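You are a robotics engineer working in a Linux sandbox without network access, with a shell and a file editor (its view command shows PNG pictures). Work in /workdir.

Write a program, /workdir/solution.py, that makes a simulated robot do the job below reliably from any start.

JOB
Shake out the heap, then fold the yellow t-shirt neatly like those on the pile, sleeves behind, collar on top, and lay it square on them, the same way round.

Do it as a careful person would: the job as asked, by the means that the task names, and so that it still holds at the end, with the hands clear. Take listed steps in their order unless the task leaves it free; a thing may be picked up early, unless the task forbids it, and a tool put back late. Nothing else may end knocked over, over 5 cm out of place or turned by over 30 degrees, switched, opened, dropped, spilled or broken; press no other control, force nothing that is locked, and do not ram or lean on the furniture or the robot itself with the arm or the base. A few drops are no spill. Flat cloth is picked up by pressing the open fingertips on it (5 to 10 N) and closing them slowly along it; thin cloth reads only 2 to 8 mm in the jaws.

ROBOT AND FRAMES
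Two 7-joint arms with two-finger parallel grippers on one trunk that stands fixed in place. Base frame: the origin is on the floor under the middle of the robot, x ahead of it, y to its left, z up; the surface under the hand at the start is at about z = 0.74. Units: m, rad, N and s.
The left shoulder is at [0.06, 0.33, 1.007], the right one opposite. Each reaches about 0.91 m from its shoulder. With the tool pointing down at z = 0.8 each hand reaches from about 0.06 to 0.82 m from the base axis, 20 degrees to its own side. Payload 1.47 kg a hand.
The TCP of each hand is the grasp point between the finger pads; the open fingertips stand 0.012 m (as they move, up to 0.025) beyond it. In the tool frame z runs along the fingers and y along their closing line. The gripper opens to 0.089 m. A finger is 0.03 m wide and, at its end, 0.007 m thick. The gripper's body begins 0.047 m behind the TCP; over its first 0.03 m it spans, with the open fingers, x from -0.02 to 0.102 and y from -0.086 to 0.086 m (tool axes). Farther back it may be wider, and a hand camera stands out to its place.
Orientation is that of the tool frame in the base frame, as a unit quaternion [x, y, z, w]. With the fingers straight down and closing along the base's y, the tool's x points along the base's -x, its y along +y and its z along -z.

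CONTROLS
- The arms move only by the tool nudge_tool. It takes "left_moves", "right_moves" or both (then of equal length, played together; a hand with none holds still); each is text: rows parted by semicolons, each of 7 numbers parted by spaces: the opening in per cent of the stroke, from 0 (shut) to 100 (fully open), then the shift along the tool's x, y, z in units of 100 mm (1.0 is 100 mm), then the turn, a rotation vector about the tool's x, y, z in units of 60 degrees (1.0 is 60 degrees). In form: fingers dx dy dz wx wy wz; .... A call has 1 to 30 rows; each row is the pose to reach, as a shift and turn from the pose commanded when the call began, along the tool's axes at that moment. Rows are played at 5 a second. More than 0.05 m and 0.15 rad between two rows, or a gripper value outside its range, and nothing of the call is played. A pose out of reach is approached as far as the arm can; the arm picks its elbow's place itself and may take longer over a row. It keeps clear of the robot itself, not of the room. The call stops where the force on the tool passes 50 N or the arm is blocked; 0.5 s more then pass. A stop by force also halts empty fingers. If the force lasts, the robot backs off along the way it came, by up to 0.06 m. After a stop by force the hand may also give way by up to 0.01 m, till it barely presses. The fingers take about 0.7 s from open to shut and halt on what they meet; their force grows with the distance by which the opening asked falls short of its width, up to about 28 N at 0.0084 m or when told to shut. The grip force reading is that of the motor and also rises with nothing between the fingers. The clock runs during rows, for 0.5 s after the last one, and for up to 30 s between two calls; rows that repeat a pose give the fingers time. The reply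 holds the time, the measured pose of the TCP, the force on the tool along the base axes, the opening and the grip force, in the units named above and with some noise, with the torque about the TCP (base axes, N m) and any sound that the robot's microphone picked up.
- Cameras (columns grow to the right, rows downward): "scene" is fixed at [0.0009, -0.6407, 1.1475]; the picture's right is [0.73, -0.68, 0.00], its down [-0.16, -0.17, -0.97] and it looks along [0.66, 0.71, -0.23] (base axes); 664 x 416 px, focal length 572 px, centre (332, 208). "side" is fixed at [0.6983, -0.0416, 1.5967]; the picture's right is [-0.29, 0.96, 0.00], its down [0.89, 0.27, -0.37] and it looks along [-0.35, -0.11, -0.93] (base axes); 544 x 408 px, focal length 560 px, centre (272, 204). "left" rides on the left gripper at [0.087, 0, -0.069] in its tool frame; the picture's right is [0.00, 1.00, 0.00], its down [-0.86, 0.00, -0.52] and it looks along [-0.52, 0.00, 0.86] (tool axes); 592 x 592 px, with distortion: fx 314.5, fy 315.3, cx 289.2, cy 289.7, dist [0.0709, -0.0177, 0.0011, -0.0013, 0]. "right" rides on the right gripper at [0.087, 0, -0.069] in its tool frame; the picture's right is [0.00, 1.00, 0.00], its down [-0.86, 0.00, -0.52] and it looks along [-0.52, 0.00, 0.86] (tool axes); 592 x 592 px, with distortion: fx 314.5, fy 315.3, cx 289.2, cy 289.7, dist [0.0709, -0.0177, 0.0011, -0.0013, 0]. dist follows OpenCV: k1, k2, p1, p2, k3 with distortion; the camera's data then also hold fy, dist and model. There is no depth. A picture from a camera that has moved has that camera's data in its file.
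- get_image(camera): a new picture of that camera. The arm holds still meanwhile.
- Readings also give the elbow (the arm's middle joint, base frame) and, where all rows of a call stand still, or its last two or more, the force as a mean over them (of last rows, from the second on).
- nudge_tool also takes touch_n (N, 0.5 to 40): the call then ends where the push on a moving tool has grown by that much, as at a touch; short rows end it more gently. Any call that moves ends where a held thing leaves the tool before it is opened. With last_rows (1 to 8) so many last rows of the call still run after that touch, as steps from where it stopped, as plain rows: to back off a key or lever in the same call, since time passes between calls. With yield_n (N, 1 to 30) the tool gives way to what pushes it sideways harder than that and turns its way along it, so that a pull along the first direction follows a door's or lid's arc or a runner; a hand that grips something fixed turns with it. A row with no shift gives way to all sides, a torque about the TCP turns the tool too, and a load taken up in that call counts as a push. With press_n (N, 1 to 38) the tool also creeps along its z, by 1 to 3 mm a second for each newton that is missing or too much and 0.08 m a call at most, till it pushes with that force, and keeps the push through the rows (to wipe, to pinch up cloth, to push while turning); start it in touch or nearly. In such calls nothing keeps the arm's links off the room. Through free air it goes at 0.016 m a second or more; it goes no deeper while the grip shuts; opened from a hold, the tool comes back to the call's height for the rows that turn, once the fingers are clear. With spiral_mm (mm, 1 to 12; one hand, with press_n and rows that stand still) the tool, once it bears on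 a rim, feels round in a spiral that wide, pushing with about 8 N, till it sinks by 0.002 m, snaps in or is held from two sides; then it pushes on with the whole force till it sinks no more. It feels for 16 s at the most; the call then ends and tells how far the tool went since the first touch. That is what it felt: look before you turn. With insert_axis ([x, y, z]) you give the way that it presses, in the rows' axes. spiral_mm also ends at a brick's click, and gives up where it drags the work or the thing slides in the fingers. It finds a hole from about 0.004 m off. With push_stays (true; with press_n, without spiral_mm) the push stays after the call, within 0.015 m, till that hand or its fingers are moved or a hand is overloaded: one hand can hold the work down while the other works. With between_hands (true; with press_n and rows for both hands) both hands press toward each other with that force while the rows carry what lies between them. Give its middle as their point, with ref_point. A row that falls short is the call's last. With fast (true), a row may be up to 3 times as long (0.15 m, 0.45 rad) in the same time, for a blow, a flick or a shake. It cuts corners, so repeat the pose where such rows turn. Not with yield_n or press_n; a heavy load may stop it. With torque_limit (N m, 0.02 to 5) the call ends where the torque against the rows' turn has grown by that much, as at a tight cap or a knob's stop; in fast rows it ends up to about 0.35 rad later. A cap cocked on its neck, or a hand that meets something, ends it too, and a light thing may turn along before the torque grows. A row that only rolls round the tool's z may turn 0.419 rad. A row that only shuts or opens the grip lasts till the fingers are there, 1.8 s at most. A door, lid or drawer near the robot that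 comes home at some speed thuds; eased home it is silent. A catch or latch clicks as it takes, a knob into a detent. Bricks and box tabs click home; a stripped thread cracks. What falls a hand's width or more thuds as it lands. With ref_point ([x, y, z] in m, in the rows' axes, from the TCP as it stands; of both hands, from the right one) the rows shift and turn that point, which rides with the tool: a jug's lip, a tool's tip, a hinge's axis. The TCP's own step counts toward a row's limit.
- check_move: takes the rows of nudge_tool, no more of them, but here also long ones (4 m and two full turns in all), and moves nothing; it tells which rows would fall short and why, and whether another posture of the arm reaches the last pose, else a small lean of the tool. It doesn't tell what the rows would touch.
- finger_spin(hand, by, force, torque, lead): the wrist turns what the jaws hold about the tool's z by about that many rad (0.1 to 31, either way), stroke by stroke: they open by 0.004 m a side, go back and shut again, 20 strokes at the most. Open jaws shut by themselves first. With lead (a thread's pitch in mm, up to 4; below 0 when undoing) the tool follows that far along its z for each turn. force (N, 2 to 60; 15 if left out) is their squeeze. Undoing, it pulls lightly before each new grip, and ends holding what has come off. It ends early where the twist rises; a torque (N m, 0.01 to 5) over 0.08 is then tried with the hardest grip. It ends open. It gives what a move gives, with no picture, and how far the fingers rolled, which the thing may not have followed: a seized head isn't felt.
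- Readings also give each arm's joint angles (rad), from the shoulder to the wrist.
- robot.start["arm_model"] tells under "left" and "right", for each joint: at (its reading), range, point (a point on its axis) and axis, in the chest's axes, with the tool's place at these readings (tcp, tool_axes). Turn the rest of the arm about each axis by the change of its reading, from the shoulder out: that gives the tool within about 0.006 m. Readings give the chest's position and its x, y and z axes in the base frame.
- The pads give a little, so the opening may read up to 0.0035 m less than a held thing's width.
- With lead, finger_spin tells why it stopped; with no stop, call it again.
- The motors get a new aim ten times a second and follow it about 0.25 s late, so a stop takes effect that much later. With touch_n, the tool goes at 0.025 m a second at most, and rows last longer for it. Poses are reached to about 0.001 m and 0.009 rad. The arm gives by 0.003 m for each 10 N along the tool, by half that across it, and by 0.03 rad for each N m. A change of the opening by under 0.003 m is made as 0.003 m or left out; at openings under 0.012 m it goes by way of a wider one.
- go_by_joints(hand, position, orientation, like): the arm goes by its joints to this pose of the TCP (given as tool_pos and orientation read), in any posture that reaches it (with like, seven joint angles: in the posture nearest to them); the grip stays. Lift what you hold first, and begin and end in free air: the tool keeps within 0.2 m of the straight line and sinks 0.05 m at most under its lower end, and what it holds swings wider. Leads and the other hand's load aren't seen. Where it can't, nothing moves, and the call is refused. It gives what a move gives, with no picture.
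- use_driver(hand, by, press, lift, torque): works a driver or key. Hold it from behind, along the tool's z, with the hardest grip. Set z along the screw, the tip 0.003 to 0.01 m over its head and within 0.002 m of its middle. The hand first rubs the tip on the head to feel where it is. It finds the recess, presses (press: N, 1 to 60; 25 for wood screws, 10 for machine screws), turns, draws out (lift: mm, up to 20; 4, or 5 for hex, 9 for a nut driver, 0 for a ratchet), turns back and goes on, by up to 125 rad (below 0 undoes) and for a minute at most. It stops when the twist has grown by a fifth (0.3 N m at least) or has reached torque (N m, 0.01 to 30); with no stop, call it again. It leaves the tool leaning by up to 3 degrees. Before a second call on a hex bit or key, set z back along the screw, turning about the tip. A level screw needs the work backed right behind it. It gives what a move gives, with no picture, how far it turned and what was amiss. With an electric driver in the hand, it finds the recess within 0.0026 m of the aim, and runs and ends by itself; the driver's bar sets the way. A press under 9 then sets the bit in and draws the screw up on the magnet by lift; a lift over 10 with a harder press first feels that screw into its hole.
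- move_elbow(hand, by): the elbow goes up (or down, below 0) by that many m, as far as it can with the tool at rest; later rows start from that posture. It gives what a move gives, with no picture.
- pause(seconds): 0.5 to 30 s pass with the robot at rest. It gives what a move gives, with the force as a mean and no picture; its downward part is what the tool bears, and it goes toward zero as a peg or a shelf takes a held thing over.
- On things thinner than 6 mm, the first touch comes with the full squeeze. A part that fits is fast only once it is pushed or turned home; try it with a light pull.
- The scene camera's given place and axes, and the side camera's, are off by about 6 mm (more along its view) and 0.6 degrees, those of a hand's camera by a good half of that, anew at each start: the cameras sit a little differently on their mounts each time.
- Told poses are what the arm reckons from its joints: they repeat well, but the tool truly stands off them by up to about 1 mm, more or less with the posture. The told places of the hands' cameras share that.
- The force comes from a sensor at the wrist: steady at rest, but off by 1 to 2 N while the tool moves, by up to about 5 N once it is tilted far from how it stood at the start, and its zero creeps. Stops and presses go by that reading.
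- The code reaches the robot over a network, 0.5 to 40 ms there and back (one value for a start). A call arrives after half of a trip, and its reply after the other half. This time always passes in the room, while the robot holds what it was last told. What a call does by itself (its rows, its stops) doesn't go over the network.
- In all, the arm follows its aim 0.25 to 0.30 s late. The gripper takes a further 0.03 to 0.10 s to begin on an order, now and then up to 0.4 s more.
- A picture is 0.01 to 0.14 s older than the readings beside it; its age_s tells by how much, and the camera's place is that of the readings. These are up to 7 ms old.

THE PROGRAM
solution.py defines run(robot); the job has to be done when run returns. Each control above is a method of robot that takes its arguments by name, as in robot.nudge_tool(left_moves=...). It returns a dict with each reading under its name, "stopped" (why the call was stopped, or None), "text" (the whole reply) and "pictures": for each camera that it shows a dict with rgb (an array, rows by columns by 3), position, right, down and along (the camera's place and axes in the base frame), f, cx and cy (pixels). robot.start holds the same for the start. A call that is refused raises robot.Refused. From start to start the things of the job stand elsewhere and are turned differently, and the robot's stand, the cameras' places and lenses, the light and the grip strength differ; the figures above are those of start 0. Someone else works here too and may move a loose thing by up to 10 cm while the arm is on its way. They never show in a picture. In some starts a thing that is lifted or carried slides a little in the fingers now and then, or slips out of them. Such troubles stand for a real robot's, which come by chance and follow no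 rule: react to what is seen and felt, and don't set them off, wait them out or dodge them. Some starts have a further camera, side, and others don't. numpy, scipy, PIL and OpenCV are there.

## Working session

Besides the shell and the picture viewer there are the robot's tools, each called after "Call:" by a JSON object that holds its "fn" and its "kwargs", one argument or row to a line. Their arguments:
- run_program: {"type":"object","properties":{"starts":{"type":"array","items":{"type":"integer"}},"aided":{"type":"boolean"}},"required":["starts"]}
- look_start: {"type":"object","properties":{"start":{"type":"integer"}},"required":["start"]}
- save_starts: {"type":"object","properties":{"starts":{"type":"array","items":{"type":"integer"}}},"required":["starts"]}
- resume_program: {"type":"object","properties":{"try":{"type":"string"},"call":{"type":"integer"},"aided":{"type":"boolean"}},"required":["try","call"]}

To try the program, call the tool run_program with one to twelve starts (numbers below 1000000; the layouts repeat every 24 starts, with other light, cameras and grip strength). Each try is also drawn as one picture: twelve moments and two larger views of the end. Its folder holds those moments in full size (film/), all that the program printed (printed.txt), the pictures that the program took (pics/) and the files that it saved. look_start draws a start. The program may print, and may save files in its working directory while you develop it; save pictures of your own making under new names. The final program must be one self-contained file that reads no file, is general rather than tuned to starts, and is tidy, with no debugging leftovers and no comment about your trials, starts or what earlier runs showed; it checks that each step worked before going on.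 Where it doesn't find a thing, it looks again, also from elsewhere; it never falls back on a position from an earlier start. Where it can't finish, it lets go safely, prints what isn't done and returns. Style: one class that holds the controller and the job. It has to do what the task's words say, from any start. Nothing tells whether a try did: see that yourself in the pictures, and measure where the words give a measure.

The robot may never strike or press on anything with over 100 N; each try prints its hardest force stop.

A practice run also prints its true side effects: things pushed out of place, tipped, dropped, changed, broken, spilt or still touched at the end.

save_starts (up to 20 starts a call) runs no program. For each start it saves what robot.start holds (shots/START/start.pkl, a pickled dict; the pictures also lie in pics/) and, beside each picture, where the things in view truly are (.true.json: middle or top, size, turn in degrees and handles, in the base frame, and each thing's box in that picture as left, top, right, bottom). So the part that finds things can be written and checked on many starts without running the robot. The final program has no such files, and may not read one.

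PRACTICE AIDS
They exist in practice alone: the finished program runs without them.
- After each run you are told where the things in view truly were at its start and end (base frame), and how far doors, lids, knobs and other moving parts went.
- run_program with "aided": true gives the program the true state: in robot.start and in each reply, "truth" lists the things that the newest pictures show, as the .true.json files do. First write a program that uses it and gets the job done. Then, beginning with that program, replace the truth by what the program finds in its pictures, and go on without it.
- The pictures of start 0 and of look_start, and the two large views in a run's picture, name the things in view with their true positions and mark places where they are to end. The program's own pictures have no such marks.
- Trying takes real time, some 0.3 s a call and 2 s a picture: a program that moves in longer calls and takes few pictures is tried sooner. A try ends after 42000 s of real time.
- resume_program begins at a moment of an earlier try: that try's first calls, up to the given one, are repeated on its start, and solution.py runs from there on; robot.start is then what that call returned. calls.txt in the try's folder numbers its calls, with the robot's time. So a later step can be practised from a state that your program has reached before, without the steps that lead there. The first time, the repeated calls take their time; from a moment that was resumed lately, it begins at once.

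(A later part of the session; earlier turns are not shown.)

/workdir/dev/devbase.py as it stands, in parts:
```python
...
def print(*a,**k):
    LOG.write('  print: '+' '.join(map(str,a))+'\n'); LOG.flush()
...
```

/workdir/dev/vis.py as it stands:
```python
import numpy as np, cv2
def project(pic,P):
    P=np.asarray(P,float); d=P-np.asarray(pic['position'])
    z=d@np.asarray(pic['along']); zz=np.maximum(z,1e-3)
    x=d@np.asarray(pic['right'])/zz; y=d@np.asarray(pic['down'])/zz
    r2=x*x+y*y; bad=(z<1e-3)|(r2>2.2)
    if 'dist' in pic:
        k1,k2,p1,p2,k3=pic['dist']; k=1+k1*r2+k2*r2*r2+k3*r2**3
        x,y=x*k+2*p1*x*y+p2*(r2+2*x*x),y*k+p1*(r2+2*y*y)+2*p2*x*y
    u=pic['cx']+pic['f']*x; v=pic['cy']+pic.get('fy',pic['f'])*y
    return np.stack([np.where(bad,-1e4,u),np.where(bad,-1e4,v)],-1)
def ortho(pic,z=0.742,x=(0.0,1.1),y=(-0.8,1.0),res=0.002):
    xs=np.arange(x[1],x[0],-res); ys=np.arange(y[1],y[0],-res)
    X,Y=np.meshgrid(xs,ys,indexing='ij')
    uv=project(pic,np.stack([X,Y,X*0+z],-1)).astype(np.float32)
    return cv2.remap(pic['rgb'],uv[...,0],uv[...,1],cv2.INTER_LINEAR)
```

```bash
cd /workdir && sed -n 246,318p src/job.py; cat dev/devbase.py; cat dev/st2.py; cat dev/z2.py; cat dev/f4.py; cat dev/off.py
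```

```text
                break
        return min(options, key=lambda grip: grip.cost)

    def shake_by_corners(self, rank, misses):
        """Lift the shirt by two far corners, stretch it, shake it and lay it down; a rank above 0 takes a third corner."""
        corners = self.corners(self.mask)
        if len(corners) < 3:
            raise RuntimeError('the shirt shows no corners')
        first, second = max(itertools.combinations(corners, 2),
                            key=lambda two: np.linalg.norm(two[0].place - two[1].place) + 0.02 * (two[0].turn + two[1].turn))
        third = max(corners, key=lambda corner: abs((corner.place - first.place) @ self.across(second.place - first.place)))
        pair = ((first, second), (first, third), (second, third))[rank % 3]
        if np.linalg.norm(pair[0].place - pair[1].place) < 0.22:
            pair = first, second
        middle = (pair[0].place + pair[1].place) / 2
        left, right = sorted(pair, key=lambda corner: -corner.place @ self.across(self.unit(middle)))
        ahead = -self.across(self.unit(left.place - right.place))
        depth = 0.022 + 0.007 * (misses % 3)
        if not self.pinch({'left': self.corner_grip('left', left, ahead, depth), 'right': self.corner_grip('right', right, ahead, depth)}):
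            return False
        half = self.hold_square_to(ahead)
        self.carry({hand: [self.shifted(hand, UP * 0.1)] + way for hand, way in self.pair(self.area, half, [(0.12, 1.15)]).items()})
        for _ in range(2):
            half = self.hold_square_to(self.area.up)
            if not self.move(self.pair(self.area, half + 0.09, [(0.12, 1.15)]), 0.025, touch_n=2.5):
                break
        half = self.hold_square_to(self.area.up) - 0.008
        self.shake(half, 0.12, 1.15)
        for shift in np.arange(0.0, 0.12, 0.01):
            frame = SimpleNamespace(origin=self.in_frame(self.area, 0.0, shift), up=self.area.up)
            if self.pile_distance(self.in_frame(frame, np.linspace(0.2, 0.34, 8), -half)).min() > 0.035:
                break
        self.carry(self.pair(frame, half, [(0.0, 1.1), (0.0, 1.04), (0.14, 0.89), (0.26, 0.8), (0.34, 0.765)]))
        self.let_go(HANDS)
        return True

    def shake_by_hem(self, hem, face_up, misses):
        """Shake the shirt by the corners of its hem and lay it out on its face."""
        grips = {}
        for hand in HANDS:
            along, side = self.farthest(self.mask, hem, [-1, SIDE[hand]])
            grips[hand] = self.grip(hand, self.in_frame(hem, along + 0.022 + 0.005 * (misses % 3), side - SIDE[hand] * 0.018),
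                                    -hem.up, SIDE[hand] * self.across(hem.up))
        if not self.pinch(grips):
            return False
        half = self.hold_square_to(hem.up)
        self.carry(self.pair(self.area, half, [(0.1, 0.9), (0.22, 1.26)]))
        self.shake(half, 0.22, 1.26)
        way = 1 if face_up else -1
        path = [(0.22 + way * along, z) for along, z in LAY]
        self.carry(self.pair(self.area, half, path[:1]))
        self.carry(self.pair(self.area, half, path[1:]), 0.2)
        self.let_go(HANDS, dict.fromkeys(HANDS, 0.01 * way * self.area.up))
        return True

    def unevenness(self, shirt):
        """How much one shoulder lacks against the other, and the whole against its proper length."""
        left, right = (np.array([self.extent(self.mask, self.in_frame(shirt, 0.2, side * offset), shirt.up, [0.0])
                                 for offset in np.arange(0.02, 0.141, 0.005)]) for side in (1, -1))
        return np.abs(left - right).mean() + max(2.6 * shirt.half - shirt.length, 0)

    def spread(self, place):
        """Shake the shirt out until it lies flat on its face, with its hem toward the robot; its frame."""
        self.look(place, 1.2, 0.3)
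        shakes = lays = misses = 0
        for _ in range(14):
            hem = self.find_hem(self.mask)
            if hem is None:
                done = self.shake_by_corners(shakes * (shakes > 1), misses)
                shakes, lays = shakes + done, 0
            elif hem.up @ self.area.up < 0.7:
                turn = self.wrap(self.bearing(self.area.up) - self.bearing(hem.up))
                self.drag(self.places(self.mask).mean(0), self.in_frame(self.area, 0.2), turn, self.across(hem.up))

import pickle, time, sys, traceback
LOG=open('log.txt','a')
def print(*a,**k):
    LOG.write('  print: '+' '.join(map(str,a))+'\n'); LOG.flush()
def f3(v): return '['+' '.join('%.3f'%x for x in np.ravel(v))+']'
class Spy:
    def __init__(s,robot):
        s.r=robot; s.start=robot.start; s.Refused=robot.Refused; s.n=0; s.t=robot.start.get('t',0); s.t0=time.time(); s.last=robot.start; s.truth=robot.start.get('truth'); s.tag=''
    def log(s,*a): LOG.write('[%d %.1f|%.0f] '%(s.n,s.t,time.time()-s.t0)+' '.join(map(str,a))+'\n'); LOG.flush()
    def note(s,name,r,kw):
        s.n+=1; s.t=r.get('t',s.t); s.last=r
        hs=[h for h in HANDS if kw.get(h+'_moves') or kw.get('hand')==h] or HANDS
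        s.log('  .',name[:5],len((kw.get('left_moves') or kw.get('right_moves') or '').split(';')),{k:v for k,v in kw.items() if 'moves' not in k} or '',
              *['%s%s F%s g%.4f/%.0f q(%s)'%(h[0].upper(),f3(r[h+'_tool_pos']),r[h+'_force'],r[h+'_finger_gap'],r[h+'_grip_force'],' '.join('%.1f'%x for x in r[h+'_joint angles'])) for h in hs])
        for l in r['text'].split('\n'):
            if not l.startswith(('left_','right_','t:','chest','left joints','right joints')): s.log('  >>',l[:230])
        return r
    def nudge_tool(s,**kw): return s.note('nudge',s.r.nudge_tool(**kw),kw)
    def pause(s,**kw): return s.note('pause',s.r.pause(**kw),kw)
    def __getattr__(s,name):
        def call(**kw):
            try: r=getattr(s.r,name)(**kw)
            except s.Refused as e: s.n+=1; s.log('  >> refused',name,kw.get('hand'),str(e)[:200]); raise
            return s.note(name,r,{k:(f3(v) if isinstance(v,list) else v) for k,v in kw.items() if k not in('orientation','position')})
        return call
    def get_image(s,camera):
        r=s.r.get_image(camera=camera); s.n+=1; s.truth=r.get('truth')
        t=[q for q in s.truth or [] if 'painting' in q['name']]
        s.log('  pic',camera,s.tag,*([f3(t[0]['own_corners']),f3(t[0]['neck']),t[0]['lies_open'],t[0]['top_z'],f3(np.array(t[0]['corners'])[:,:2])] if t else []),*([f3([*q['centre'],q['yaw']]) for q in s.truth or [] if 'folded' in q['name']] if s.tag in('pile','end','slid') else []))
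        p={k:v for k,v in r['pictures'][camera].items() if k!='rgb'}
        pickle.dump({'pic':p,'cam':camera,'tag':s.tag,'n':s.n,'jpg':cv2.imencode('.png',r['pictures'][camera]['rgb'])[1],'state':{k:v for k,v in s.last.items() if k not in('pictures','arm_model')},'truth':s.truth},open('shot_%03d_%s_%s.pkl'%(s.n,camera,s.tag),'wb'))
        return r
def run(robot):
    spy=Spy(robot)
    try: Dev(spy).work()
    except Exception as e:
        traceback.print_exc(file=LOG); sys.stdout.write('ERR '+repr(e)[:200]+'\n')
    spy.log('end'); LOG.flush()
# usage: st2.py run px half tags(comma; last shot of each, or tag#k) starts...  -> one row per start
import sys,glob,re; sys.path.insert(0,'/workdir/dev')
from sv import *
run,px,half,tags=sys.argv[1],int(sys.argv[2]),float(sys.argv[3]),sys.argv[4].split(',')
cols=int(sys.argv[5])
ds=[f'/workdir/runs/{run}_start{n}' for n in sys.argv[6:]] or sorted(glob.glob(f'/workdir/runs/{run}_*'),key=lambda d:int(re.findall(r'\d+$',d)[0]))
ims=[]
for d in ds:
    for t in tags:
        t,_,k=t.partition('#'); fs=[f for f in sorted(glob.glob(d+'/shot*_%s.pkl'%t)) if 'scene' not in f and '_side_' not in f]
        if len(fs)<=int(k or 0): ims.append(np.zeros((px,px,3),np.uint8)); continue
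        f=fs[int(k or -1)]; q=load(f); c=None
        tr=[t for t in q.get('truth') or [] if 'painting' in t['name']]
        if tr: P=np.array(tr[0]['own_corners']+[tr[0]['neck']]); c=(P.min(0)+P.max(0))/2 if half>0.22 else tr[0]['centre']
        elif q.get('focus') is not None: c=q['focus']
        ims.append(view(f,half,2*half/px,0.795 if t=='end' else 0.745,c))
mont(ims,'/workdir/v/m.png',cols,px)
# end states, turned so that the pile's collar is up, with the pile's true outline
import sys,glob,re; sys.path.insert(0,'/workdir/dev')
from sv import *
run=sys.argv[1]; px=int(sys.argv[2]); cols=int(sys.argv[3]); tag=sys.argv[4]; ims=[]
ns=sys.argv[5:] or sorted((re.findall(r'\d+$',d)[0] for d in glob.glob(f'/workdir/runs/{run}_*')),key=int)
for n in ns:
    fs=sorted(glob.glob(f'/workdir/runs/{run}_start{n}/shot*right_{tag}.pkl'))
    if not fs: continue
    q=load(fs[-1]); pl=max((t for t in q['truth'] if 'folded' in t['name']),key=lambda t:t['centre'][2]); c=pl['centre']; a=pl['yaw']+90
    R=0.22; res=0.3/px; o=ortho(q['pic'],0.795,(c[0]-R,c[0]+R),(c[1]-R,c[1]+R),res)[:,:,::-1].copy(); m=o.shape[0]/2
    M=cv2.getRotationMatrix2D((m,m),-a,1); M[:,2]+=px/2-m; o=cv2.warpAffine(o,M,(px,px),flags=cv2.INTER_CUBIC)
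    g=cv2.cvtColor(o,cv2.COLOR_BGR2LAB); g[...,0]=cv2.createCLAHE(1.5,(3,3)).apply(g[...,0]); o=cv2.cvtColor(g,cv2.COLOR_LAB2BGR)
    w,h=0.0945/res,0.1145/res; cv2.rectangle(o,(int(px/2-w),int(px/2-h)),(int(px/2+w),int(px/2+h)),(0,0,255),1)
    t=[t for t in q['truth'] if 'painting' in t['name']][0]; u=np.array([np.cos(np.radians(a)),np.sin(np.radians(a))])
    for p in t['own_corners']+[t['neck']]:
        d=np.array(p[:2])-c[:2]; cv2.circle(o,(int(px/2-(d@[-u[1],u[0]])/res),int(px/2-d@u/res)),2,(255,0,0),-1)
    cv2.putText(o,'%s top %.3f neckz %.3f'%(n,t['top_z'],t['neck'][2]),(5,14),0,0.5,(0,0,255),1); ims.append(o)
    if n==ns[0]: print(t,pl)
mont(ims,'/workdir/v/m.png',cols,px)
from off import *
from vis import ortho
ims=[]; HANDS=g['HANDS']; SIDE=g['SIDE']
run=sys.argv[1]
for d in dirs(run):
    if sys.argv[2:] and d.split('start')[1] not in sys.argv[2:]: continue
    s=ctl(d); L=open(d+'/log.txt').read().split('\n'); last=None; att=0
    s.aim={h:np.zeros(7) for h in HANDS}; s.P=eval([l for l in L if 'print: layout' in l][0].split(' ',6)[-1])
    for i,l in enumerate(L):
        m=re.match(r'\[(\d+) .*pic left (\w+)',l)
        if m: last=glob.glob(d+'/shot_%03d_left*'%int(m.group(1)))[0]
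        if 'print: spots' in l:
            env=dict(namespace=NS,array=np.array,np=np); txt=l[l.index('{'):]; k=txt.index('}')+1
            strip=eval(txt[k:],env); q=see(s,last); G={}
            s.pinch=lambda grips,t=0: G.update(grips); g['print']=lambda *a:None; s.take_shoulders(strip,att); att+=1
            rest=[x for x in L[i:i+14] if "press_n" in x]; cl=[x for x in rest if not re.search(r'nudge 4 ',x)][0]; pre=rest[rest.index(cl)-1]
            c=s.in_frame(strip,strip.length-.04); half=.12; res=2*half/330
            o=ortho(q['pic'],.745,(c[0]-half,c[0]+half),(c[1]-half,c[1]+half),res)[:,:,::-1].copy()
            gl=cv2.cvtColor(o,cv2.COLOR_BGR2LAB); gl[...,0]=cv2.createCLAHE(2,(3,3)).apply(gl[...,0]); o=cv2.cvtColor(gl,cv2.COLOR_LAB2BGR)
            P=lambda p:(int((c[1]+half-p[1])/res),int((c[0]+half-p[0])/res))
            gs=re.findall(r'g0\.0(\d+)/(\d+)',cl); tc=[np.array(x.split(),float) for x in re.findall(r'[LR]\[(.*?)\]',pre)]; info=''
            for h,(gp,f),t in zip(HANDS,gs,tc):
                gr=G[h]; R=s.attitude(gr.pose); col=(0,160,0) if int(gp)>21 or (int(gp)>12 and int(f)>10) else (0,0,255); w=gr.pose[6]*.00089/2
                zs=[]
                for y in(-w,w):
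                    a,b=sorted((t+R.apply([x,y,.0215]) for x in(-.015,.015)),key=lambda p:p[2]); cv2.line(o,P(a),P(b),col,1); cv2.circle(o,P(a),3,col,-1); zs.append(round(1000*(a[2]-.74)))
                info+=' %s lean %.2f turn %.2f dist %.2f z%s gap %s/%s'%(h[0],gr.pose[4:6]@s.across(gr.line),s.bearing(gr.line)-s.bearing(strip.up),np.linalg.norm(gr.spot-g['SHOULDER'][h][:2]),zs,gp,f)
            cv2.putText(o,d[-3:]+' '+str([int(x[0]) for x in gs]),(5,14),0,.5,(255,0,0),1); ims.append(o); print(d[-3:],info)
mont(ims,'/workdir/v/m.png',6,330)
# offline controller on saved shots
import sys,glob,re,pickle,numpy as np,cv2
sys.path.insert(0,'/workdir/dev')
from sv import load
from mont import mont
g={}; exec(compile(open('/workdir/solution.py').read(),'sol','exec'),g)
NS=g['SimpleNamespace']; TABLE=g['TABLE']; CELL=g['CELL']
def ctl(d):
    s=g['ShirtFolder'].__new__(g['ShirtFolder']); txt=open(d+'/log.txt').read()
    m=re.search(r'print: ([\d.]+) ([\d.]+) (namespace\(centre.*?\)) (namespace\(origin.*)',txt)
    s.near_edge,s.left_edge=float(m.group(1)),float(m.group(2)); env=dict(namespace=NS,array=np.array,np=np)
    s.pile=eval(m.group(3),env); s.area=eval(m.group(4),env); s.pile_top=.782
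    return s
def dirs(run): return sorted(glob.glob(f'/workdir/runs/{run}_*'),key=lambda d:int(re.findall(r'\d+$',d)[0]))
def see(s,f,z=.745):
    q=load(f); s.view=s.plan(q['pic'],z); s.mask,whole=s.find_shirt(s.view); return q
```

View /workdir/v/m.png

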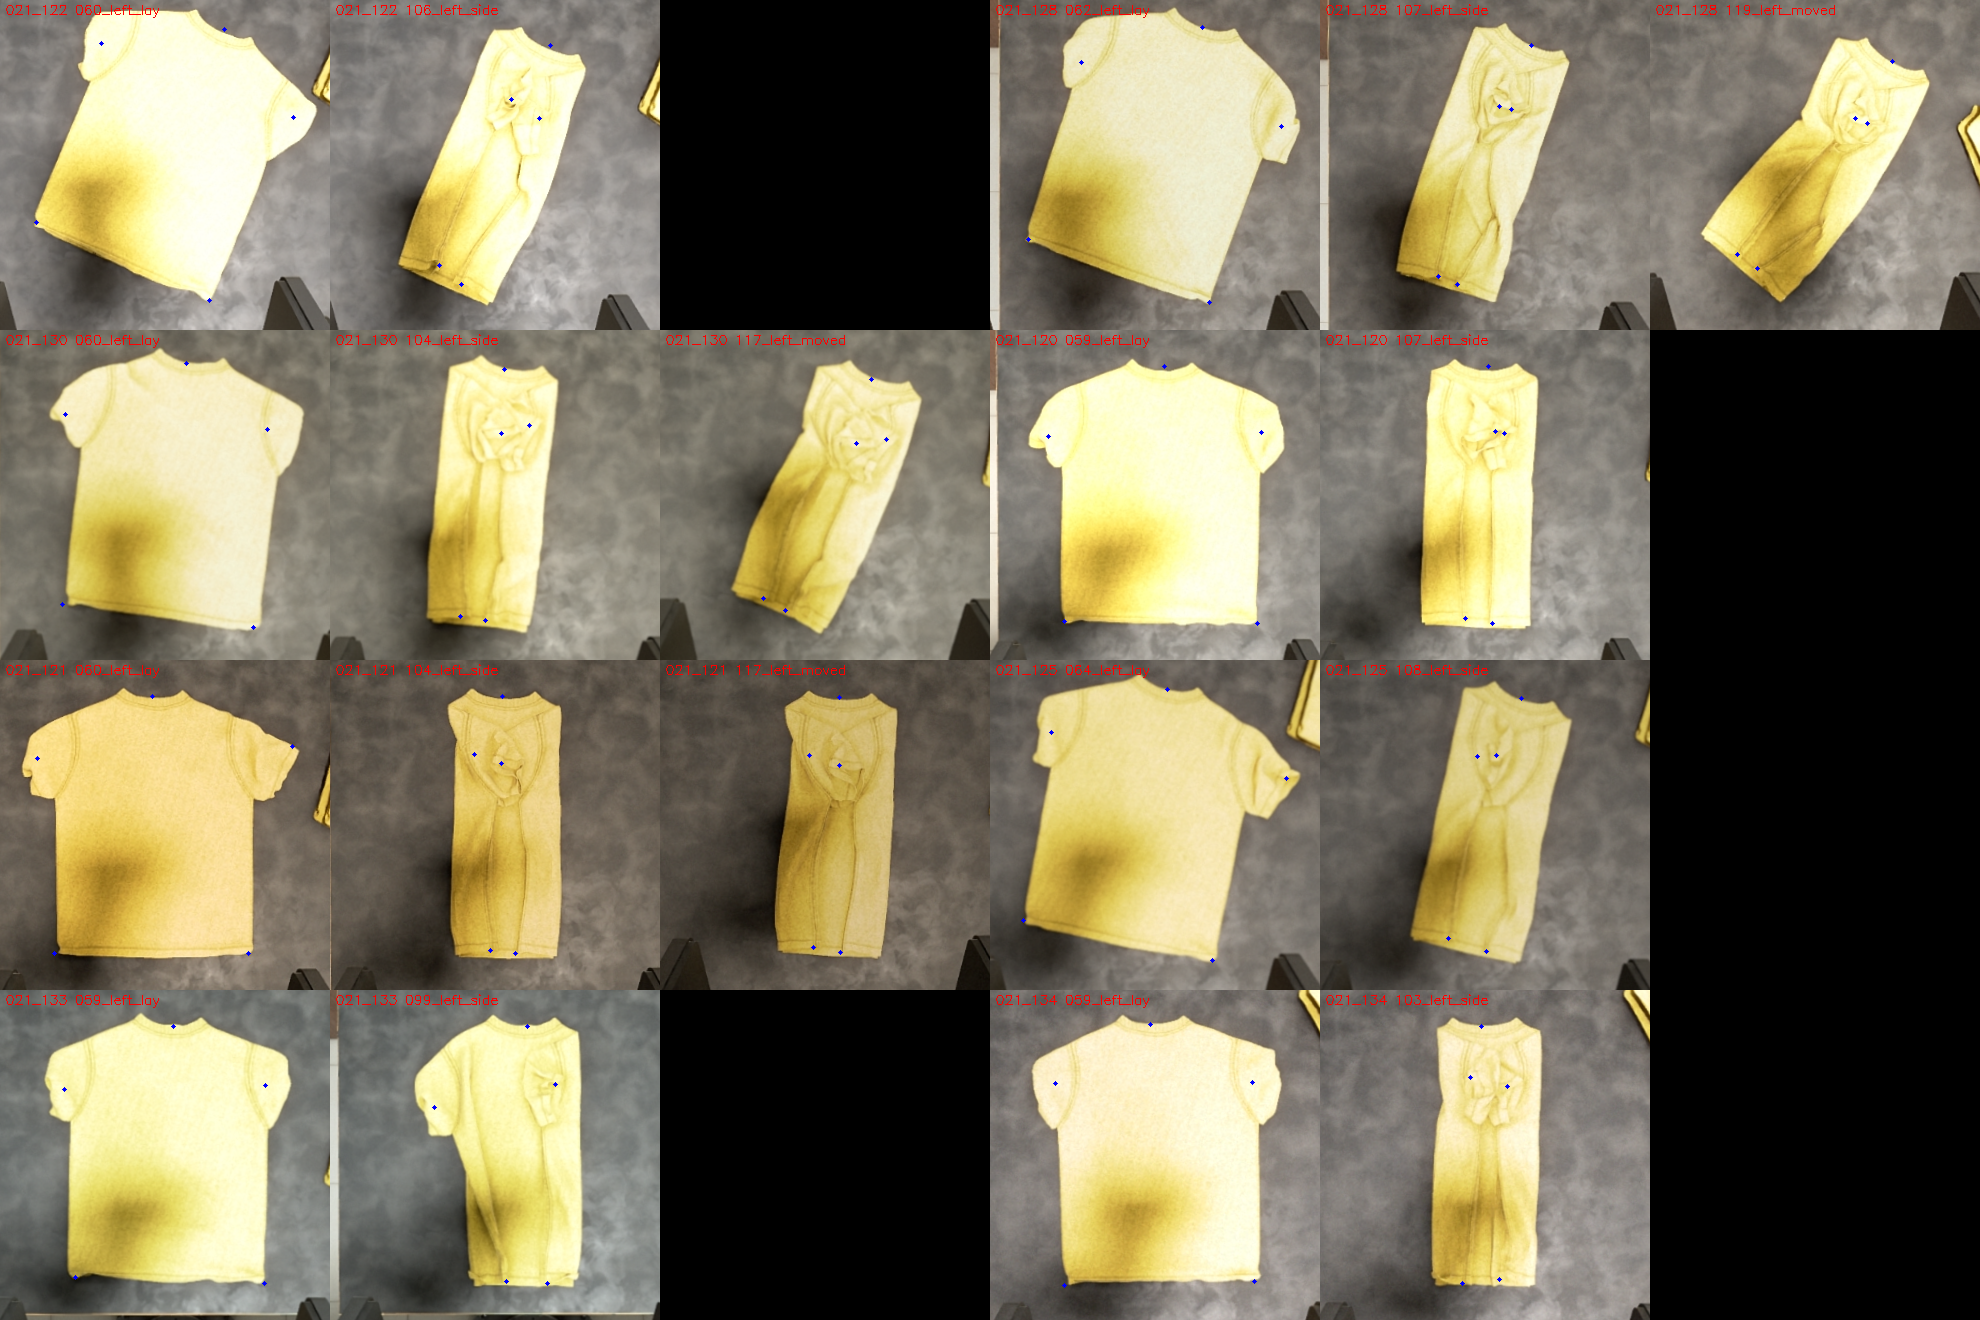

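```bash
cd /workdir && cat dev/lay.py | head -30; cat dev/fake.py; python3 dev/f4.py 021 2>&1 | tail -30
```

```text
import json,glob,pickle,numpy as np
L={}
for n in range(24):
    th={}
    for f in sorted(glob.glob(f'/workdir/shots/{n}/pics/*.true.json')):
        for t in json.load(open(f))['things']: th[(t['name'],tuple(t['centre']))]=t
    st=pickle.load(open(f'/workdir/shots/{n}/start.pkl','rb'))
    T=list(th.values())
    p=sorted([t for t in T if 'folded' in t['name']],key=lambda t:-t['centre'][2]); h=[t for t in T if 'painting' in t['name']]
    L[n]=dict(pile=p,heap=h,key=st['left_tool_pos'],other=[t for t in T if 'shirt' not in t['name']])
if __name__=='__main__':
    for n,d in L.items():
        p=d['pile'][0]; h=d['heap'][0]; c=np.array(p['centre'][:2]); a=np.radians(p['yaw']+90); u=np.array([np.cos(a),np.sin(a)])
        far=c+u*0.115; near=c-u*0.115; v=np.array([-u[1],u[0]])
        print(n,'pile',p['centre'][:2],round(p['yaw']+90),'heap',h['centre'][:2],'Rfar %.2f Rnear %.2f | Lfar %.2f Lnear %.2f'%(np.linalg.norm(far-[0.06,-0.33]),np.linalg.norm(near-[0.06,-0.33]),np.linalg.norm(far+v*0.08-[0.06,0.33]),np.linalg.norm(near+v*0.08-[0.06,0.33])),d['key'])
from mock import *
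import cv2,os,collections
from types import SimpleNamespace
from lay import L
EDGE={0:(.33,.26),1:(.526,.2),12:(.23,.258),13:(.334,.306),14:(.534,.254),16:(.436,.26),2:(.674,.212),20:(.434,.208),3:(.534,.262),5:(.478,.216),8:(.736,.258),9:(.386,.208),10:(.68,.21),4:(.5,.21)}
PILE={14:((.77,-.16),28),22:((.70,-.30),-33)}
HEAP=np.array([(0,.125),(.03,.075),(.06,.08),(.085,0),(.06,-.07),(.035,-.09),(0,-.125),(-.09,-.05),(-.07,.02),(-.075,.07)])
def sym(p): p=np.array(p,float); return np.r_[p,p[::-1]*[1,-1]]
SH={'lay1':sym([(0,.16),(.25,.16),(.31,.24),(.3,.14)]),'lay2':sym([(0,.16),(.27,.16),(.265,.2),(.32,.245),(.385,.14),(.44,.055),(.425,0)]),
    'side':sym([(0,.09),(.42,.09),(.44,.055),(.425,0)]),'half':sym([(.22,.09),(.42,.09),(.44,.055),(.425,0)])}
SH['side1']=SH['side']; SH['lay3']=SH['lay4']=SH['lay2']
HF=sym([(0,.09),(.2,.12),(.27,.15),(.265,.2),(.32,.235),(.385,.14),(.44,.055),(.425,0)])
SH['hem-1']=np.r_[SH['lay2'][:7],HF[8:]]; SH['hem1']=HF; SH['side-1']=np.r_[HF[:8],SH['side'][4:]]
class Fake(Mock):
    def __init__(s,n):
        super().__init__(n); s.n=n; d=L[n]
        s.pc,a=PILE[n] if n in PILE else (d['pile'][0]['centre'][:2],d['pile'][0]['yaw']+90); s.pc=np.array(s.pc); s.pa=np.radians(a)
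        s.le,s.ne=EDGE.get(n,(s.pc[1]+0.68,0.25)); s.state_fn=None
    def shirt(s):
        tag=s.dev.robot.tag; D=s.dev; s.up=False; k=s.count
        if tag=='over' or k['shake_by_corners']==0:
            c=np.array(L[s.n]['heap'][0]['own_corners'])[2:,:2]; u=c[0]-c[1]; u/=np.linalg.norm(u); return c.mean(0)+[.01,0]+HEAP@np.array([[u[1],-u[0]],u])
        if k['shake_by_hem']==0: return D.in_frame(D.area,.03+SH['lay1'][:,0],SH['lay1'][:,1])
        if k['take_shoulders']==0:
            if s.dragged is not None: return D.in_frame(s.dragged,SH['side'][:,0]-.22,SH['side'][:,1])
            sh=SH[['lay2','hem-1','hem1','side-1','side1'][min(k['fold_over'],4)]]; return D.in_frame(D.area,sh[:,0],sh[:,1])
        if tag=='half':
            F=s.dragged or SimpleNamespace(origin=D.in_frame(D.area,.22),up=D.area.up); s.dragged=None
            return D.in_frame(F,.22-SH['half'][:,0],SH['half'][:,1])
        if k['take_sides']==0: return D.in_frame(s.dragged,SH['half'][:,0]-.33,SH['half'][:,1])
    def get_image(s,camera):
        if camera not in s.arm: return {'pictures':{camera:{'rgb':np.zeros((4,4,3),np.uint8)}}}
        x,R,_,_=s.arm[camera].fk(s.q[camera]); c,sn=np.cos(np.radians(31.2)),np.sin(np.radians(31.2))
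        p=dict(position=x+R@[.087,0,-.069],right=R@[0,1.,0],down=R@[-c,0,-sn],along=R@[-sn,0,c],f=314.5,cx=289.2,cy=289.7)
        def px(P,z):
            d=np.c_[P,np.full(len(P),z)]-p['position']; w=np.maximum(d@p['along'],.05); return np.int32(np.c_[p['cx']+p['f']*(d@p['right'])/w,p['cy']+p['f']*(d@p['down'])/w]*16)
        im=np.full((592,592,3),190,np.uint8); fill=lambda P,z,col:cv2.fillPoly(im,[px(np.array(P),z)],col,cv2.LINE_AA,4)
        fill([(s.ne,s.le),(1.1,s.le),(1.1,-.9),(s.ne,-.9)],.74,(100,100,100))
        sh=s.shirt()
        if sh is not None: fill(sh,.745,(235,220,110))
        M=np.array([[np.cos(s.pa),np.sin(s.pa)],[-np.sin(s.pa),np.cos(s.pa)]]); sq=np.array([(1,1),(1,-1),(-1,-1),(-1,1)])
        fill(s.pc+sq*[.11,.09]@M,.782,(235,220,110))
        for i in range(5):
            for j in range(5): fill(s.pc+(sq*.009+[-.056+(i-2)*.018,(j-2)*.018])@M,.782,(220,100,100) if (i+j)%2 else (120,140,220))
        if s.up:
            for i in range(5):
                for j in range(5): fill(s.dev.in_frame(s.dev.area,.25+(i-2)*.018+sq[:,0]*.009,(j-2)*.018+sq[:,1]*.009),.745,(220,100,100) if (i+j)%2 else (120,140,220))
        p['rgb']=im; return {'pictures':{camera:p},'truth':None}
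def trial(n):
    os.makedirs('/tmp/mock/%d'%n,exist_ok=True); os.chdir('/tmp/mock/%d'%n); os.system('rm -f log.txt *.pkl')
    g={}; exec(compile(open('/workdir/solution.py').read(),'/workdir/solution.py','exec'),g); m=Fake(n)
    init=g['Dev'].__init__
    def hook(self,r): init(self,r); m.dev=self
    m.count=collections.Counter(); m.dragged=None
    def counted(name):
        f=getattr(g['Dev'],name)
        def w(self,*a,**k):
            r=f(self,*a,**k); m.count[name]+=1
            if name=='drag':
                up=self.area.up if m.count['take_shoulders']==0 else self.turning_place().up
                m.dragged=SimpleNamespace(origin=a[1],up=self.heading(self.bearing(up)+a[2]*(m.count['take_shoulders']==0)))
            return r
        setattr(g['Dev'],name,w)
    for name in('shake_by_corners','shake_by_hem','fold_over','take_shoulders','take_sides','drag'): counted(name)
    g['Dev'].__init__=hook; g['run'](m); txt=open('log.txt').read()
    a=getattr(m.dev,'area',None)
    return '%d t=%.0f calls=%d clear=%.3f %s area %s\n'%(n,m.t,m.calls,m.minclear,sorted(set(c for c,_ in m.note)),a and (a.origin.round(2),round(np.degrees(m.dev.bearing(a.up)))))+''.join(l[:200]+'\n' for l in txt.split('\n') if '>>' in l or 'Not done' in l or 'Starting' in l or 'sides' in l)+(txt[txt.index('Traceback'):][-600:] if 'Traceback' in txt else '')
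if __name__=='__main__':
    from multiprocessing import Pool
    with Pool(2) as P:
        for r in P.imap(trial,[int(a) for a in sys.argv[1:]] or range(24)): print(r,end='')
120  l lean -0.22 turn 0.15 dist 0.69 z[3, 1] gap 051/6 r lean 0.25 turn -0.30 dist 0.72 z[1, 4] gap 019/28
121  l lean -0.10 turn 0.00 dist 0.66 z[3, 1] gap 036/8 r lean 0.48 turn -0.45 dist 0.80 z[3, 1] gap 041/26
122  l lean -0.10 turn 0.00 dist 0.65 z[4, 2] gap 040/24 r lean 0.63 turn 0.00 dist 0.82 z[4, 2] gap 004/0
122  l lean -0.10 turn 0.00 dist 0.63 z[2, 0] gap 043/25 r lean 0.63 turn 0.00 dist 0.82 z[2, 0] gap 011/1
122  l lean -0.10 turn 0.00 dist 0.63 z[4, 2] gap 029/6 r lean 0.69 turn 0.00 dist 0.83 z[4, 2] gap 007/0
122  l lean -0.10 turn 0.00 dist 0.62 z[1, -1] gap 068/14 r lean 0.51 turn 0.00 dist 0.80 z[1, -1] gap 036/25
123  l lean -0.10 turn 0.00 dist 0.67 z[3, 1] gap 053/5 r lean 0.63 turn -0.45 dist 0.82 z[3, 1] gap 000/20
123  l lean -0.10 turn 0.00 dist 0.65 z[1, -1] gap 059/9 r lean 0.60 turn -0.45 dist 0.81 z[1, -1] gap 000/21
123  l lean -0.10 turn 0.00 dist 0.65 z[4, 2] gap 025/25 r lean 0.69 turn -0.45 dist 0.82 z[4, 2] gap 000/20
123  l lean -0.10 turn 0.00 dist 0.64 z[1, -1] gap 068/8 r lean 0.60 turn -0.45 dist 0.81 z[0, -2] gap 000/21
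125  l lean -0.10 turn 0.00 dist 0.66 z[4, 2] gap 051/4 r lean 0.33 turn 0.00 dist 0.73 z[3, 1] gap 048/4
128  l lean -0.10 turn 0.00 dist 0.65 z[3, 1] gap 028/5 r lean 0.42 turn 0.00 dist 0.80 z[2, 0] gap 024/3
130  l lean -0.10 turn 0.00 dist 0.63 z[3, 1] gap 019/27 r lean 0.48 turn -0.15 dist 0.81 z[3, 1] gap 030/5
132  l lean -0.30 turn 0.45 dist 0.73 z[2, 0] gap 028/5 r lean 0.16 turn 0.00 dist 0.69 z[2, 4] gap 000/23
132  l lean -0.34 turn 0.30 dist 0.73 z[1, -1] gap 044/6 r lean 0.10 turn 0.00 dist 0.68 z[2, 4] gap 000/22
132  l lean -0.30 turn 0.45 dist 0.74 z[4, 2] gap 000/22 r lean 0.16 turn 0.00 dist 0.69 z[2, 4] gap 000/23
132  l lean -0.31 turn 0.30 dist 0.72 z[0, -2] gap 044/23 r lean 0.10 turn 0.00 dist 0.67 z[-1, 1] gap 052/7
133  l lean -0.32 turn 0.60 dist 0.75 z[3, 1] gap 032/6 r lean 0.40 turn -0.30 dist 0.74 z[2, 4] gap 035/6
134  l lean -0.13 turn 0.15 dist 0.68 z[3, 1] gap 025/5 r lean 0.54 turn -0.45 dist 0.80 z[2, 0] gap 025/5
139  l lean -0.21 turn 0.45 dist 0.70 z[4, 2] gap 042/10 r lean 0.57 turn -0.45 dist 0.81 z[3, 1] gap 000/1
139  l lean -0.12 turn 0.45 dist 0.68 z[3, 1] gap 034/28 r lean 0.54 turn -0.45 dist 0.80 z[1, -1] gap 011/0
139  l lean -0.18 turn 0.45 dist 0.69 z[5, 3] gap 023/4 r lean 0.60 turn -0.45 dist 0.81 z[4, 2] gap 019/2
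139  l lean -0.10 turn 0.15 dist 0.67 z[2, 0] gap 046/28 r lean 0.48 turn -0.45 dist 0.79 z[0, -2] gap 000/0
140  l lean -0.10 turn 0.00 dist 0.67 z[3, 1] gap 048/7 r lean 0.33 turn -0.45 dist 0.75 z[2, 4] gap 028/7
```

```bash
cd /workdir && python3 - <<'F'
import glob,re
E={}
for d in sorted(glob.glob('runs/*_start*')):
    n=int(d.split('start')[1])%24
    try: txt=open(d+'/log.txt').read()
    except: continue
    m=re.search(r'print: ([\d.]+) ([\d.]+) namespace\(centre=array\(\[(.*?)\]\), up=array\(\[(.*?)\]\).*namespace\(origin=array\(\[(.*?)\]\), up=array\(\[(.*?)\]\)',txt)
    if m: E[n]=(d,[round(float(x),3) for x in m.groups()[:2]],[[round(float(v),2) for v in x.split(',')] for x in m.groups()[2:]])
for n in sorted(E): print(n,E[n])
F
cd dev && python3 lay.py 2>&1 | cut -c1-90; grep -n "pic right pile\|pic right end" ../runs/021_start120/log.txt | cut -c1-400; tail -22 ../runs/021_start120/log.txt | cut -c1-260
```

```text
0 ('runs/021_start120', [0.256, 0.336], [[0.64, -0.32], [0.99, -0.14], [0.33, 0.07], [1.0, -0.0]])
1 ('runs/021_start121', [0.208, 0.526], [[0.61, -0.12], [0.96, -0.28], [0.32, 0.25], [1.0, -0.0]])
2 ('runs/021_start122', [0.206, 0.686], [[0.65, 0.02], [0.91, -0.41], [0.32, 0.46], [0.92, -0.39]])
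3 ('runs/021_start123', [0.25, 0.528], [[0.65, -0.16], [1.0, -0.06], [0.32, 0.23], [1.0, -0.0]])
4 ('runs/013_start4', [0.194, 0.482], [[0.5, -0.19], [1.0, -0.0], [0.3, 0.19], [1.0, -0.0]])
5 ('runs/021_start125', [0.196, 0.48], [[0.71, -0.17], [0.95, -0.3], [0.31, 0.21], [0.98, -0.2]])
8 ('runs/021_start128', [0.262, 0.74], [[0.54, 0.07], [0.93, 0.37], [0.35, 0.55], [0.94, -0.34]])
9 ('runs/013_start9', [0.21, 0.386], [[0.55, -0.31], [0.97, 0.25], [0.32, 0.11], [1.0, -0.0]])
10 ('runs/021_start130', [0.208, 0.672], [[0.6, -0.0], [0.99, -0.17], [0.32, 0.42], [0.99, -0.15]])
12 ('runs/021_start132', [0.254, 0.242], [[0.64, -0.44], [0.96, 0.28], [0.32, -0.04], [1.0, -0.0]])
13 ('runs/021_start133', [0.308, 0.34], [[0.59, -0.34], [0.97, -0.25], [0.36, 0.03], [1.0, -0.0]])
14 ('runs/021_start134', [0.258, 0.528], [[0.76, -0.16], [0.87, 0.49], [0.33, 0.19], [1.0, -0.0]])
19 ('runs/021_start139', [0.306, 0.48], [[0.73, -0.19], [1.0, -0.05], [0.36, 0.2], [1.0, -0.0]])
20 ('runs/021_start140', [0.206, 0.43], [[0.55, -0.26], [0.83, -0.56], [0.32, 0.09], [1.0, -0.0]])
0 pile [0.646, -0.321] -9 heap [0.581, -0.052] Rfar 0.70 Rnear 0.47 | Lfar 0.92 Lnear 0.74
1 pile [0.613, -0.133] -17 heap [0.463, 0.067] Rfar 0.68 Rnear 0.50 | Lfar 0.80 Lnear 0.58
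2 pile [0.654, 0.011] -24 heap [0.519, 0.293] Rfar 0.76 Rnear 0.62 | Lfar 0.79 Lnear 0.56 
3 pile [0.655, -0.157] -3 heap [0.518, 0.137] Rfar 0.73 Rnear 0.51 | Lfar 0.82 Lnear 0.63 
4 pile [0.505, -0.189] 1 heap [0.56, 0.101] Rfar 0.58 Rnear 0.36 | Lfar 0.71 Lnear 0.55 [0
5 pile [0.713, -0.182] -17 heap [0.483, 0.07] Rfar 0.77 Rnear 0.57 | Lfar 0.92 Lnear 0.69 
6 pile [0.713, -0.176] -2 heap [0.581, 0.128] Rfar 0.78 Rnear 0.56 | Lfar 0.88 Lnear 0.69 
7 pile [0.655, -0.275] -2 heap [0.461, -0.027] Rfar 0.71 Rnear 0.48 | Lfar 0.89 Lnear 0.71
8 pile [0.538, 0.064] 21 heap [0.565, 0.36] Rfar 0.73 Rnear 0.51 | Lfar 0.58 Lnear 0.41 [0
9 pile [0.559, -0.308] 15 heap [0.579, -0.049] Rfar 0.61 Rnear 0.39 | Lfar 0.79 Lnear 0.70
10 pile [0.602, 0.001] -10 heap [0.463, 0.297] Rfar 0.73 Rnear 0.55 | Lfar 0.72 Lnear 0.50
11 pile [0.59, -0.236] 17 heap [0.529, -0.003] Rfar 0.65 Rnear 0.42 | Lfar 0.77 Lnear 0.66
12 pile [0.642, -0.446] 17 heap [0.63, -0.202] Rfar 0.70 Rnear 0.50 | Lfar 0.94 Lnear 0.86
13 pile [0.592, -0.341] -15 heap [0.56, -0.118] Rfar 0.64 Rnear 0.42 | Lfar 0.91 Lnear 0.7
Traceback (most recent call last):
  File "/workdir/dev/lay.py", line 13, in <module>
    p=d['pile'][0]; h=d['heap'][0]; c=np.array(p['centre'][:2]); a=np.radians(p['yaw']+90)
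      ~~~~~~~~~^^^
IndexError: list index out of range
17:[15 24.9|54]   pic right pile [0.660 -0.063 0.741 0.587 -0.057 0.741 0.551 0.054 0.741 0.621 -0.138 0.741] [0.503 -0.015 0.745] 0.21 0.851 [0.492 0.009 0.633 -0.163 0.671 -0.121 0.556 0.073] [0.646 -0.321 0.771 -99.000] [0.656 -0.324 0.750 -101.000]
150:[142 275.0|4396]   pic right pile [0.545 0.109 0.751 0.541 0.060 0.749 0.431 0.069 0.754 0.418 0.104 0.753] [0.549 0.078 0.748] 0.26 0.779 [0.346 0.143 0.355 -0.031 0.553 -0.008 0.536 0.174] [0.646 -0.321 0.771 -99.000] [0.656 -0.324 0.750 -101.000]
171:[161 310.8|5028]   pic right end [0.754 -0.276 0.791 0.724 -0.339 0.791 0.621 -0.301 0.795 0.619 -0.263 0.792] [0.742 -0.319 0.788] 0.26 0.82 [0.537 -0.383 0.724 -0.402 0.750 -0.223 0.562 -0.209] [0.649 -0.301 0.771 -97.000] [0.657 -0.316 0.750 -100.000]
[143 277.7|4403]   . go_by 1 {'hand': 'left', 'like': '[0.170 0.300 0.000 1.800 0.000 1.100 0.297]'} L[0.474 0.170 0.892] F[0.2, -0.5, -0.3] g0.0890/0 q(0.0 -0.1 0.2 2.4 0.5 0.7 -0.0)
[144 279.0|4406]   . go_by 1 {'hand': 'right', 'like': '[0.448 0.300 0.000 1.800 0.000 1.100 0.321]'} R[0.498 -0.022 0.893] F[0.0, -0.1, 0.3] g0.0890/0 q(0.2 0.2 0.3 2.1 0.4 0.8 0.1)
[145 280.5|4409]   . nudge 1 {'fast': True} L[0.473 0.169 0.892] F[-0.1, -0.5, -1.0] g0.0506/0 q(0.0 -0.1 0.2 2.4 0.5 0.7 -0.0) R[0.499 -0.023 0.893] F[0.1, 0.0, 0.0] g0.0509/0 q(0.2 0.2 0.3 2.1 0.4 0.8 0.1)
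[146 281.7|4418]   . nudge 3  L[0.474 0.171 0.785] F[-0.3, -0.5, -0.7] g0.0509/0 q(0.1 0.2 0.2 2.4 0.8 0.5 -0.3) R[0.499 -0.022 0.784] F[-0.2, 0.2, 0.2] g0.0509/0 q(0.2 0.5 0.4 2.1 0.4 0.5 0.0)
[147 283.0|4456]   . nudge 4 {'press_n': 7} L[0.474 0.165 0.773] F[0.3, -0.4, -0.2] g0.0509/0 q(0.1 0.3 0.2 2.4 0.8 0.4 -0.3) R[0.499 -0.018 0.774] F[0.4, -0.3, 0.3] g0.0509/0 q(0.2 0.5 0.4 2.1 0.4 0.5 0.0)
[148 284.4|4498]   . nudge 4 {'press_n': 7} L[0.475 0.165 0.771] F[-2.2, 2.2, 5.6] g0.0512/1 q(0.1 0.3 0.2 2.4 0.8 0.4 -0.3) R[0.500 -0.018 0.771] F[-0.3, -2.7, 6.0] g0.0512/1 q(0.2 0.5 0.3 2.1 0.4 0.5 0.0)
[149 287.2|4590]   . nudge 11 {'press_n': 7} L[0.479 0.140 0.771] F[-0.8, 0.7, 7.4] g0.0070/25 q(0.2 0.3 0.2 2.4 0.8 0.4 -0.3) R[0.496 0.006 0.769] F[0.4, -1.9, 6.4] g0.0070/12 q(0.2 0.5 0.4 2.1 0.4 0.5 0.0)
[150 289.7|4678]   . nudge 9  L[0.407 0.137 0.973] F[-0.1, -0.4, -0.9] g0.0067/24 q(0.2 -0.4 0.2 2.5 0.5 0.9 0.2) R[0.425 -0.007 0.973] F[0.2, 0.3, -0.3] g0.0067/11 q(0.2 -0.1 0.4 2.2 0.5 0.9 0.2)
[151 292.8|4785]   . nudge 13  L[0.600 -0.238 0.959] F[-0.8, -0.7, -0.5] g0.0067/24 q(0.6 1.0 0.3 0.8 0.1 1.0 0.5) R[0.583 -0.386 0.963] F[0.4, 0.6, 0.0] g0.0067/11 q(-0.2 0.2 -0.1 1.8 0.4 1.2 -0.3)
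[152 292.8|4788]   pic scene hang [0.663 -0.287 0.918 0.636 -0.343 0.918 0.552 -0.307 0.899 0.550 -0.271 0.902] [0.655 -0.325 0.925] 0.19 0.969 [0.500 -0.395 0.626 -0.406 0.663 -0.234 0.497 -0.222]
[153 295.8|4897]   . nudge 11  L[0.679 -0.247 0.812] F[-1.5, 0.6, 4.4] g0.0067/24 q(0.5 1.3 0.4 0.8 0.2 0.4 0.3) R[0.666 -0.399 0.816] F[-0.1, -0.4, 1.5] g0.0067/11 q(-0.2 0.7 -0.0 1.6 0.5 1.0 -0.4)
[154 295.8|4900]   pic scene hang [0.750 -0.298 0.793 0.719 -0.354 0.793 0.619 -0.319 0.795 0.617 -0.282 0.791] [0.738 -0.336 0.797] 0.23 0.836 [0.534 -0.400 0.707 -0.420 0.749 -0.249 0.563 -0.227]
[155 298.9|4999]   . nudge 5  L[0.682 -0.217 0.856] F[-0.1, -0.5, -1.1] g0.0358/0 q(0.5 1.1 0.4 1.0 0.2 0.4 0.2) R[0.662 -0.428 0.866] F[0.3, 0.2, -0.1] g0.0358/0 q(-0.3 0.6 -0.0 1.5 0.4 1.1 -0.4)
[156 301.9|5010]   . go_by 1 {'hand': 'left', 'like': '[-0.762 0.300 0.000 1.800 0.000 1.100 -0.362]'} L[0.361 0.615 1.105] F[0.4, -0.7, -0.7] g0.0358/0 q(-0.8 -0.2 0.0 1.9 0.0 1.5 -0.4)
[157 304.7|5016]   . go_by 1 {'hand': 'right', 'like': '[-0.474 0.300 0.000 1.800 0.000 1.100 -0.074]'} R[0.360 -0.483 1.105] F[-0.1, 0.2, 0.1] g0.0358/0 q(-0.5 -0.5 0.0 2.1 0.0 1.5 -0.1)
[158 306.8|5019]   . nudge 1 {'fast': True} L[0.359 0.617 1.105] F[0.3, -0.3, -0.3] g0.0883/0 q(-0.8 -0.2 0.0 1.9 0.0 1.5 -0.4) R[0.359 -0.484 1.105] F[0.1, -0.1, 0.0] g0.0883/0 q(-0.5 -0.5 0.0 2.1 0.0 1.5 -0.1)
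  print: {'left': np.complex128(-0.0035810479254130075+0.004141867946131618j), 'right': np.complex128(0.003218903362947621-5.581075925219441e-05j)} namespace(centre=array([ 0.643687  , -0.32038397]), up=array([ 0.98994917, -0.14142363]), width=np.float64(0.178
[159 308.9|5023]   . go_by 1 {'hand': 'right', 'like': '[0.021 0.300 0.000 1.800 0.000 1.100 0.021]'} R[0.576 -0.322 1.112] F[0.3, 0.2, 0.1] g0.0883/0 q(0.0 -0.1 0.0 1.8 -0.0 1.2 0.0)
[160 310.8|5027]   . nudge 3 {'fast': True} L[0.360 0.616 1.105] F[0.5, -0.3, -0.4] g0.0883/0 q(-0.8 -0.2 0.0 1.9 0.0 1.5 -0.4) R[0.577 -0.319 1.111] F[0.1, 0.2, 0.0] g0.0883/0 q(0.0 -0.1 0.0 1.8 -0.0 1.2 0.0)
[161 310.8|5028]   pic right end [0.754 -0.276 0.791 0.724 -0.339 0.791 0.621 -0.301 0.795 0.619 -0.263 0.792] [0.742 -0.319 0.788] 0.26 0.82 [0.537 -0.383 0.724 -0.402 0.750 -0.223 0.562 -0.209] [0.649 -0.301 0.771 -97.000] [0.657 -0.316 0.750 -100.000]
[162 310.8|5028]   pic scene end [0.754 -0.276 0.791 0.724 -0.339 0.791 0.621 -0.301 0.795 0.619 -0.263 0.792] [0.742 -0.319 0.788] 0.26 0.82 [0.537 -0.383 0.724 -0.402 0.750 -0.223 0.562 -0.209] [0.649 -0.301 0.771 -97.000] [0.657 -0.316 0.750 -100.000]
[162 310.8|5028] end
```

```bash
cd /workdir && python3 - <<'F'
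import glob,re,numpy as np
for d in sorted(glob.glob('runs/021_start*')):
    L=open(d+'/log.txt').read().split('\n')
    hs=[i for i,l in enumerate(L) if 'pic scene hang' in l]
    if not hs: continue
    l=L[hs[-1]-1]; l=l if 'nudge' in l else L[hs[-1]-2]
    p=[x for x in L if 'pic right pile' in x][-1]; e=[x for x in L if 'pic right end' in x][-1]
    g=lambda x:re.findall(r'\[([-\d.]+ [-\d.]+ 0\.7[57]\d -?\d+\.000)\]',x)
    print(d[-3:],re.findall(r'[LR]\[.*?\] F\[.*?\]',l),[re.search(r"'share.*'pitch': [\d.]+",x).group(0) for x in L if 'layout' in x],'\n     ',g(p),g(e))
F
```

```text
120 ['L[0.679 -0.247 0.812] F[-1.5, 0.6, 4.4]', 'R[0.666 -0.399 0.816] F[-0.1, -0.4, 1.5]'] ["'share': 0.66, 'pitch': 0.0"] 
      ['0.646 -0.321 0.771 -99.000', '0.656 -0.324 0.750 -101.000'] ['0.649 -0.301 0.771 -97.000', '0.657 -0.316 0.750 -100.000']
121 ['L[0.666 -0.068 0.816] F[0.4, 0.9, 2.1]', 'R[0.625 -0.210 0.819] F[-0.9, 0.0, 0.5]'] ["'share': 0.66, 'pitch': 0.3"] 
      ['0.613 -0.133 0.771 -107.000', '0.623 -0.132 0.750 -109.000'] ['0.613 -0.133 0.771 -107.000', '0.623 -0.132 0.750 -109.000']
122 ['L[0.733 0.070 0.818] F[0.2, -0.5, 1.7]', 'R[0.666 -0.083 0.817] F[0.0, 0.2, 0.7]'] ["'share': 0.74, 'pitch': 0.0"] 
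      ['0.654 0.011 0.771 -114.000', '0.664 0.016 0.750 -116.000'] ['0.654 0.011 0.771 -114.000', '0.664 0.016 0.750 -116.000']
125 ['L[0.776 -0.113 0.814] F[-2.2, 0.6, 7.5]', 'R[0.736 -0.275 0.815] F[-0.4, -1.0, 1.8]'] ["'share': 0.74, 'pitch': 0.3"] 
      ['0.713 -0.182 0.771 -107.000', '0.723 -0.180 0.750 -110.000'] ['0.714 -0.182 0.771 -107.000', '0.723 -0.180 0.750 -110.000']
128 ['L[0.538 0.151 0.817] F[-0.4, 1.9, 4.5]', 'R[0.592 0.008 0.817] F[0.0, -1.3, 0.8]'] ["'share': 0.66, 'pitch': 0.0"] 
      ['0.538 0.064 0.771 -69.000', '0.546 0.072 0.750 -72.000'] ['0.538 0.064 0.771 -69.000', '0.546 0.072 0.750 -72.000']
130 ['L[0.668 0.064 0.815] F[0.0, 0.8, 3.8]', 'R[0.638 -0.077 0.817] F[-0.5, -1.2, 1.9]'] ["'share': 0.74, 'pitch': 0.3"] 
      ['0.602 0.001 0.771 -100.000', '0.612 -0.002 0.750 -102.000'] ['0.602 0.001 0.771 -100.000', '0.612 -0.002 0.750 -102.000']
132 ['L[0.637 -0.324 0.808] F[2.0, -4.6, 1.5]', 'R[0.709 -0.497 0.819] F[-1.8, 3.8, 2.4]'] ["'share': 0.74, 'pitch': 0.0"] 
      ['0.642 -0.446 0.771 -73.000', '0.651 -0.435 0.750 -76.000'] ['0.642 -0.446 0.771 -73.000', '0.651 -0.435 0.750 -76.000']
133 ['L[0.641 -0.263 0.815] F[-0.6, -0.3, 1.0]', 'R[0.605 -0.423 0.817] F[-0.4, 0.1, 1.9]'] ["'share': 0.66, 'pitch': 0.0"] 
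      ['0.592 -0.341 0.771 -105.000', '0.601 -0.341 0.750 -107.000'] ['0.592 -0.340 0.771 -105.000', '0.602 -0.340 0.750 -107.000']
134 ['L[0.749 -0.075 0.815] F[-0.3, -1.0, 4.1]', 'R[0.817 -0.211 0.817] F[-1.4, -1.0, 2.2]'] ["'share': 0.66, 'pitch': 0.3"] 
      ['0.762 -0.161 0.771 -61.000', '0.768 -0.157 0.750 -64.000'] ['0.762 -0.161 0.771 -61.000', '0.768 -0.157 0.750 -64.000']
140 ['L[0.623 -0.221 0.818] F[0.5, 0.1, 1.4]', 'R[0.547 -0.347 0.819] F[-0.2, 0.2, 0.9]'] ["'share': 0.74, 'pitch': 0.3"] 
      ['0.544 -0.257 0.771 -123.000', '0.552 -0.255 0.750 -126.000'] ['0.544 -0.257 0.771 -123.000', '0.552 -0.255 0.750 -126.000']
```

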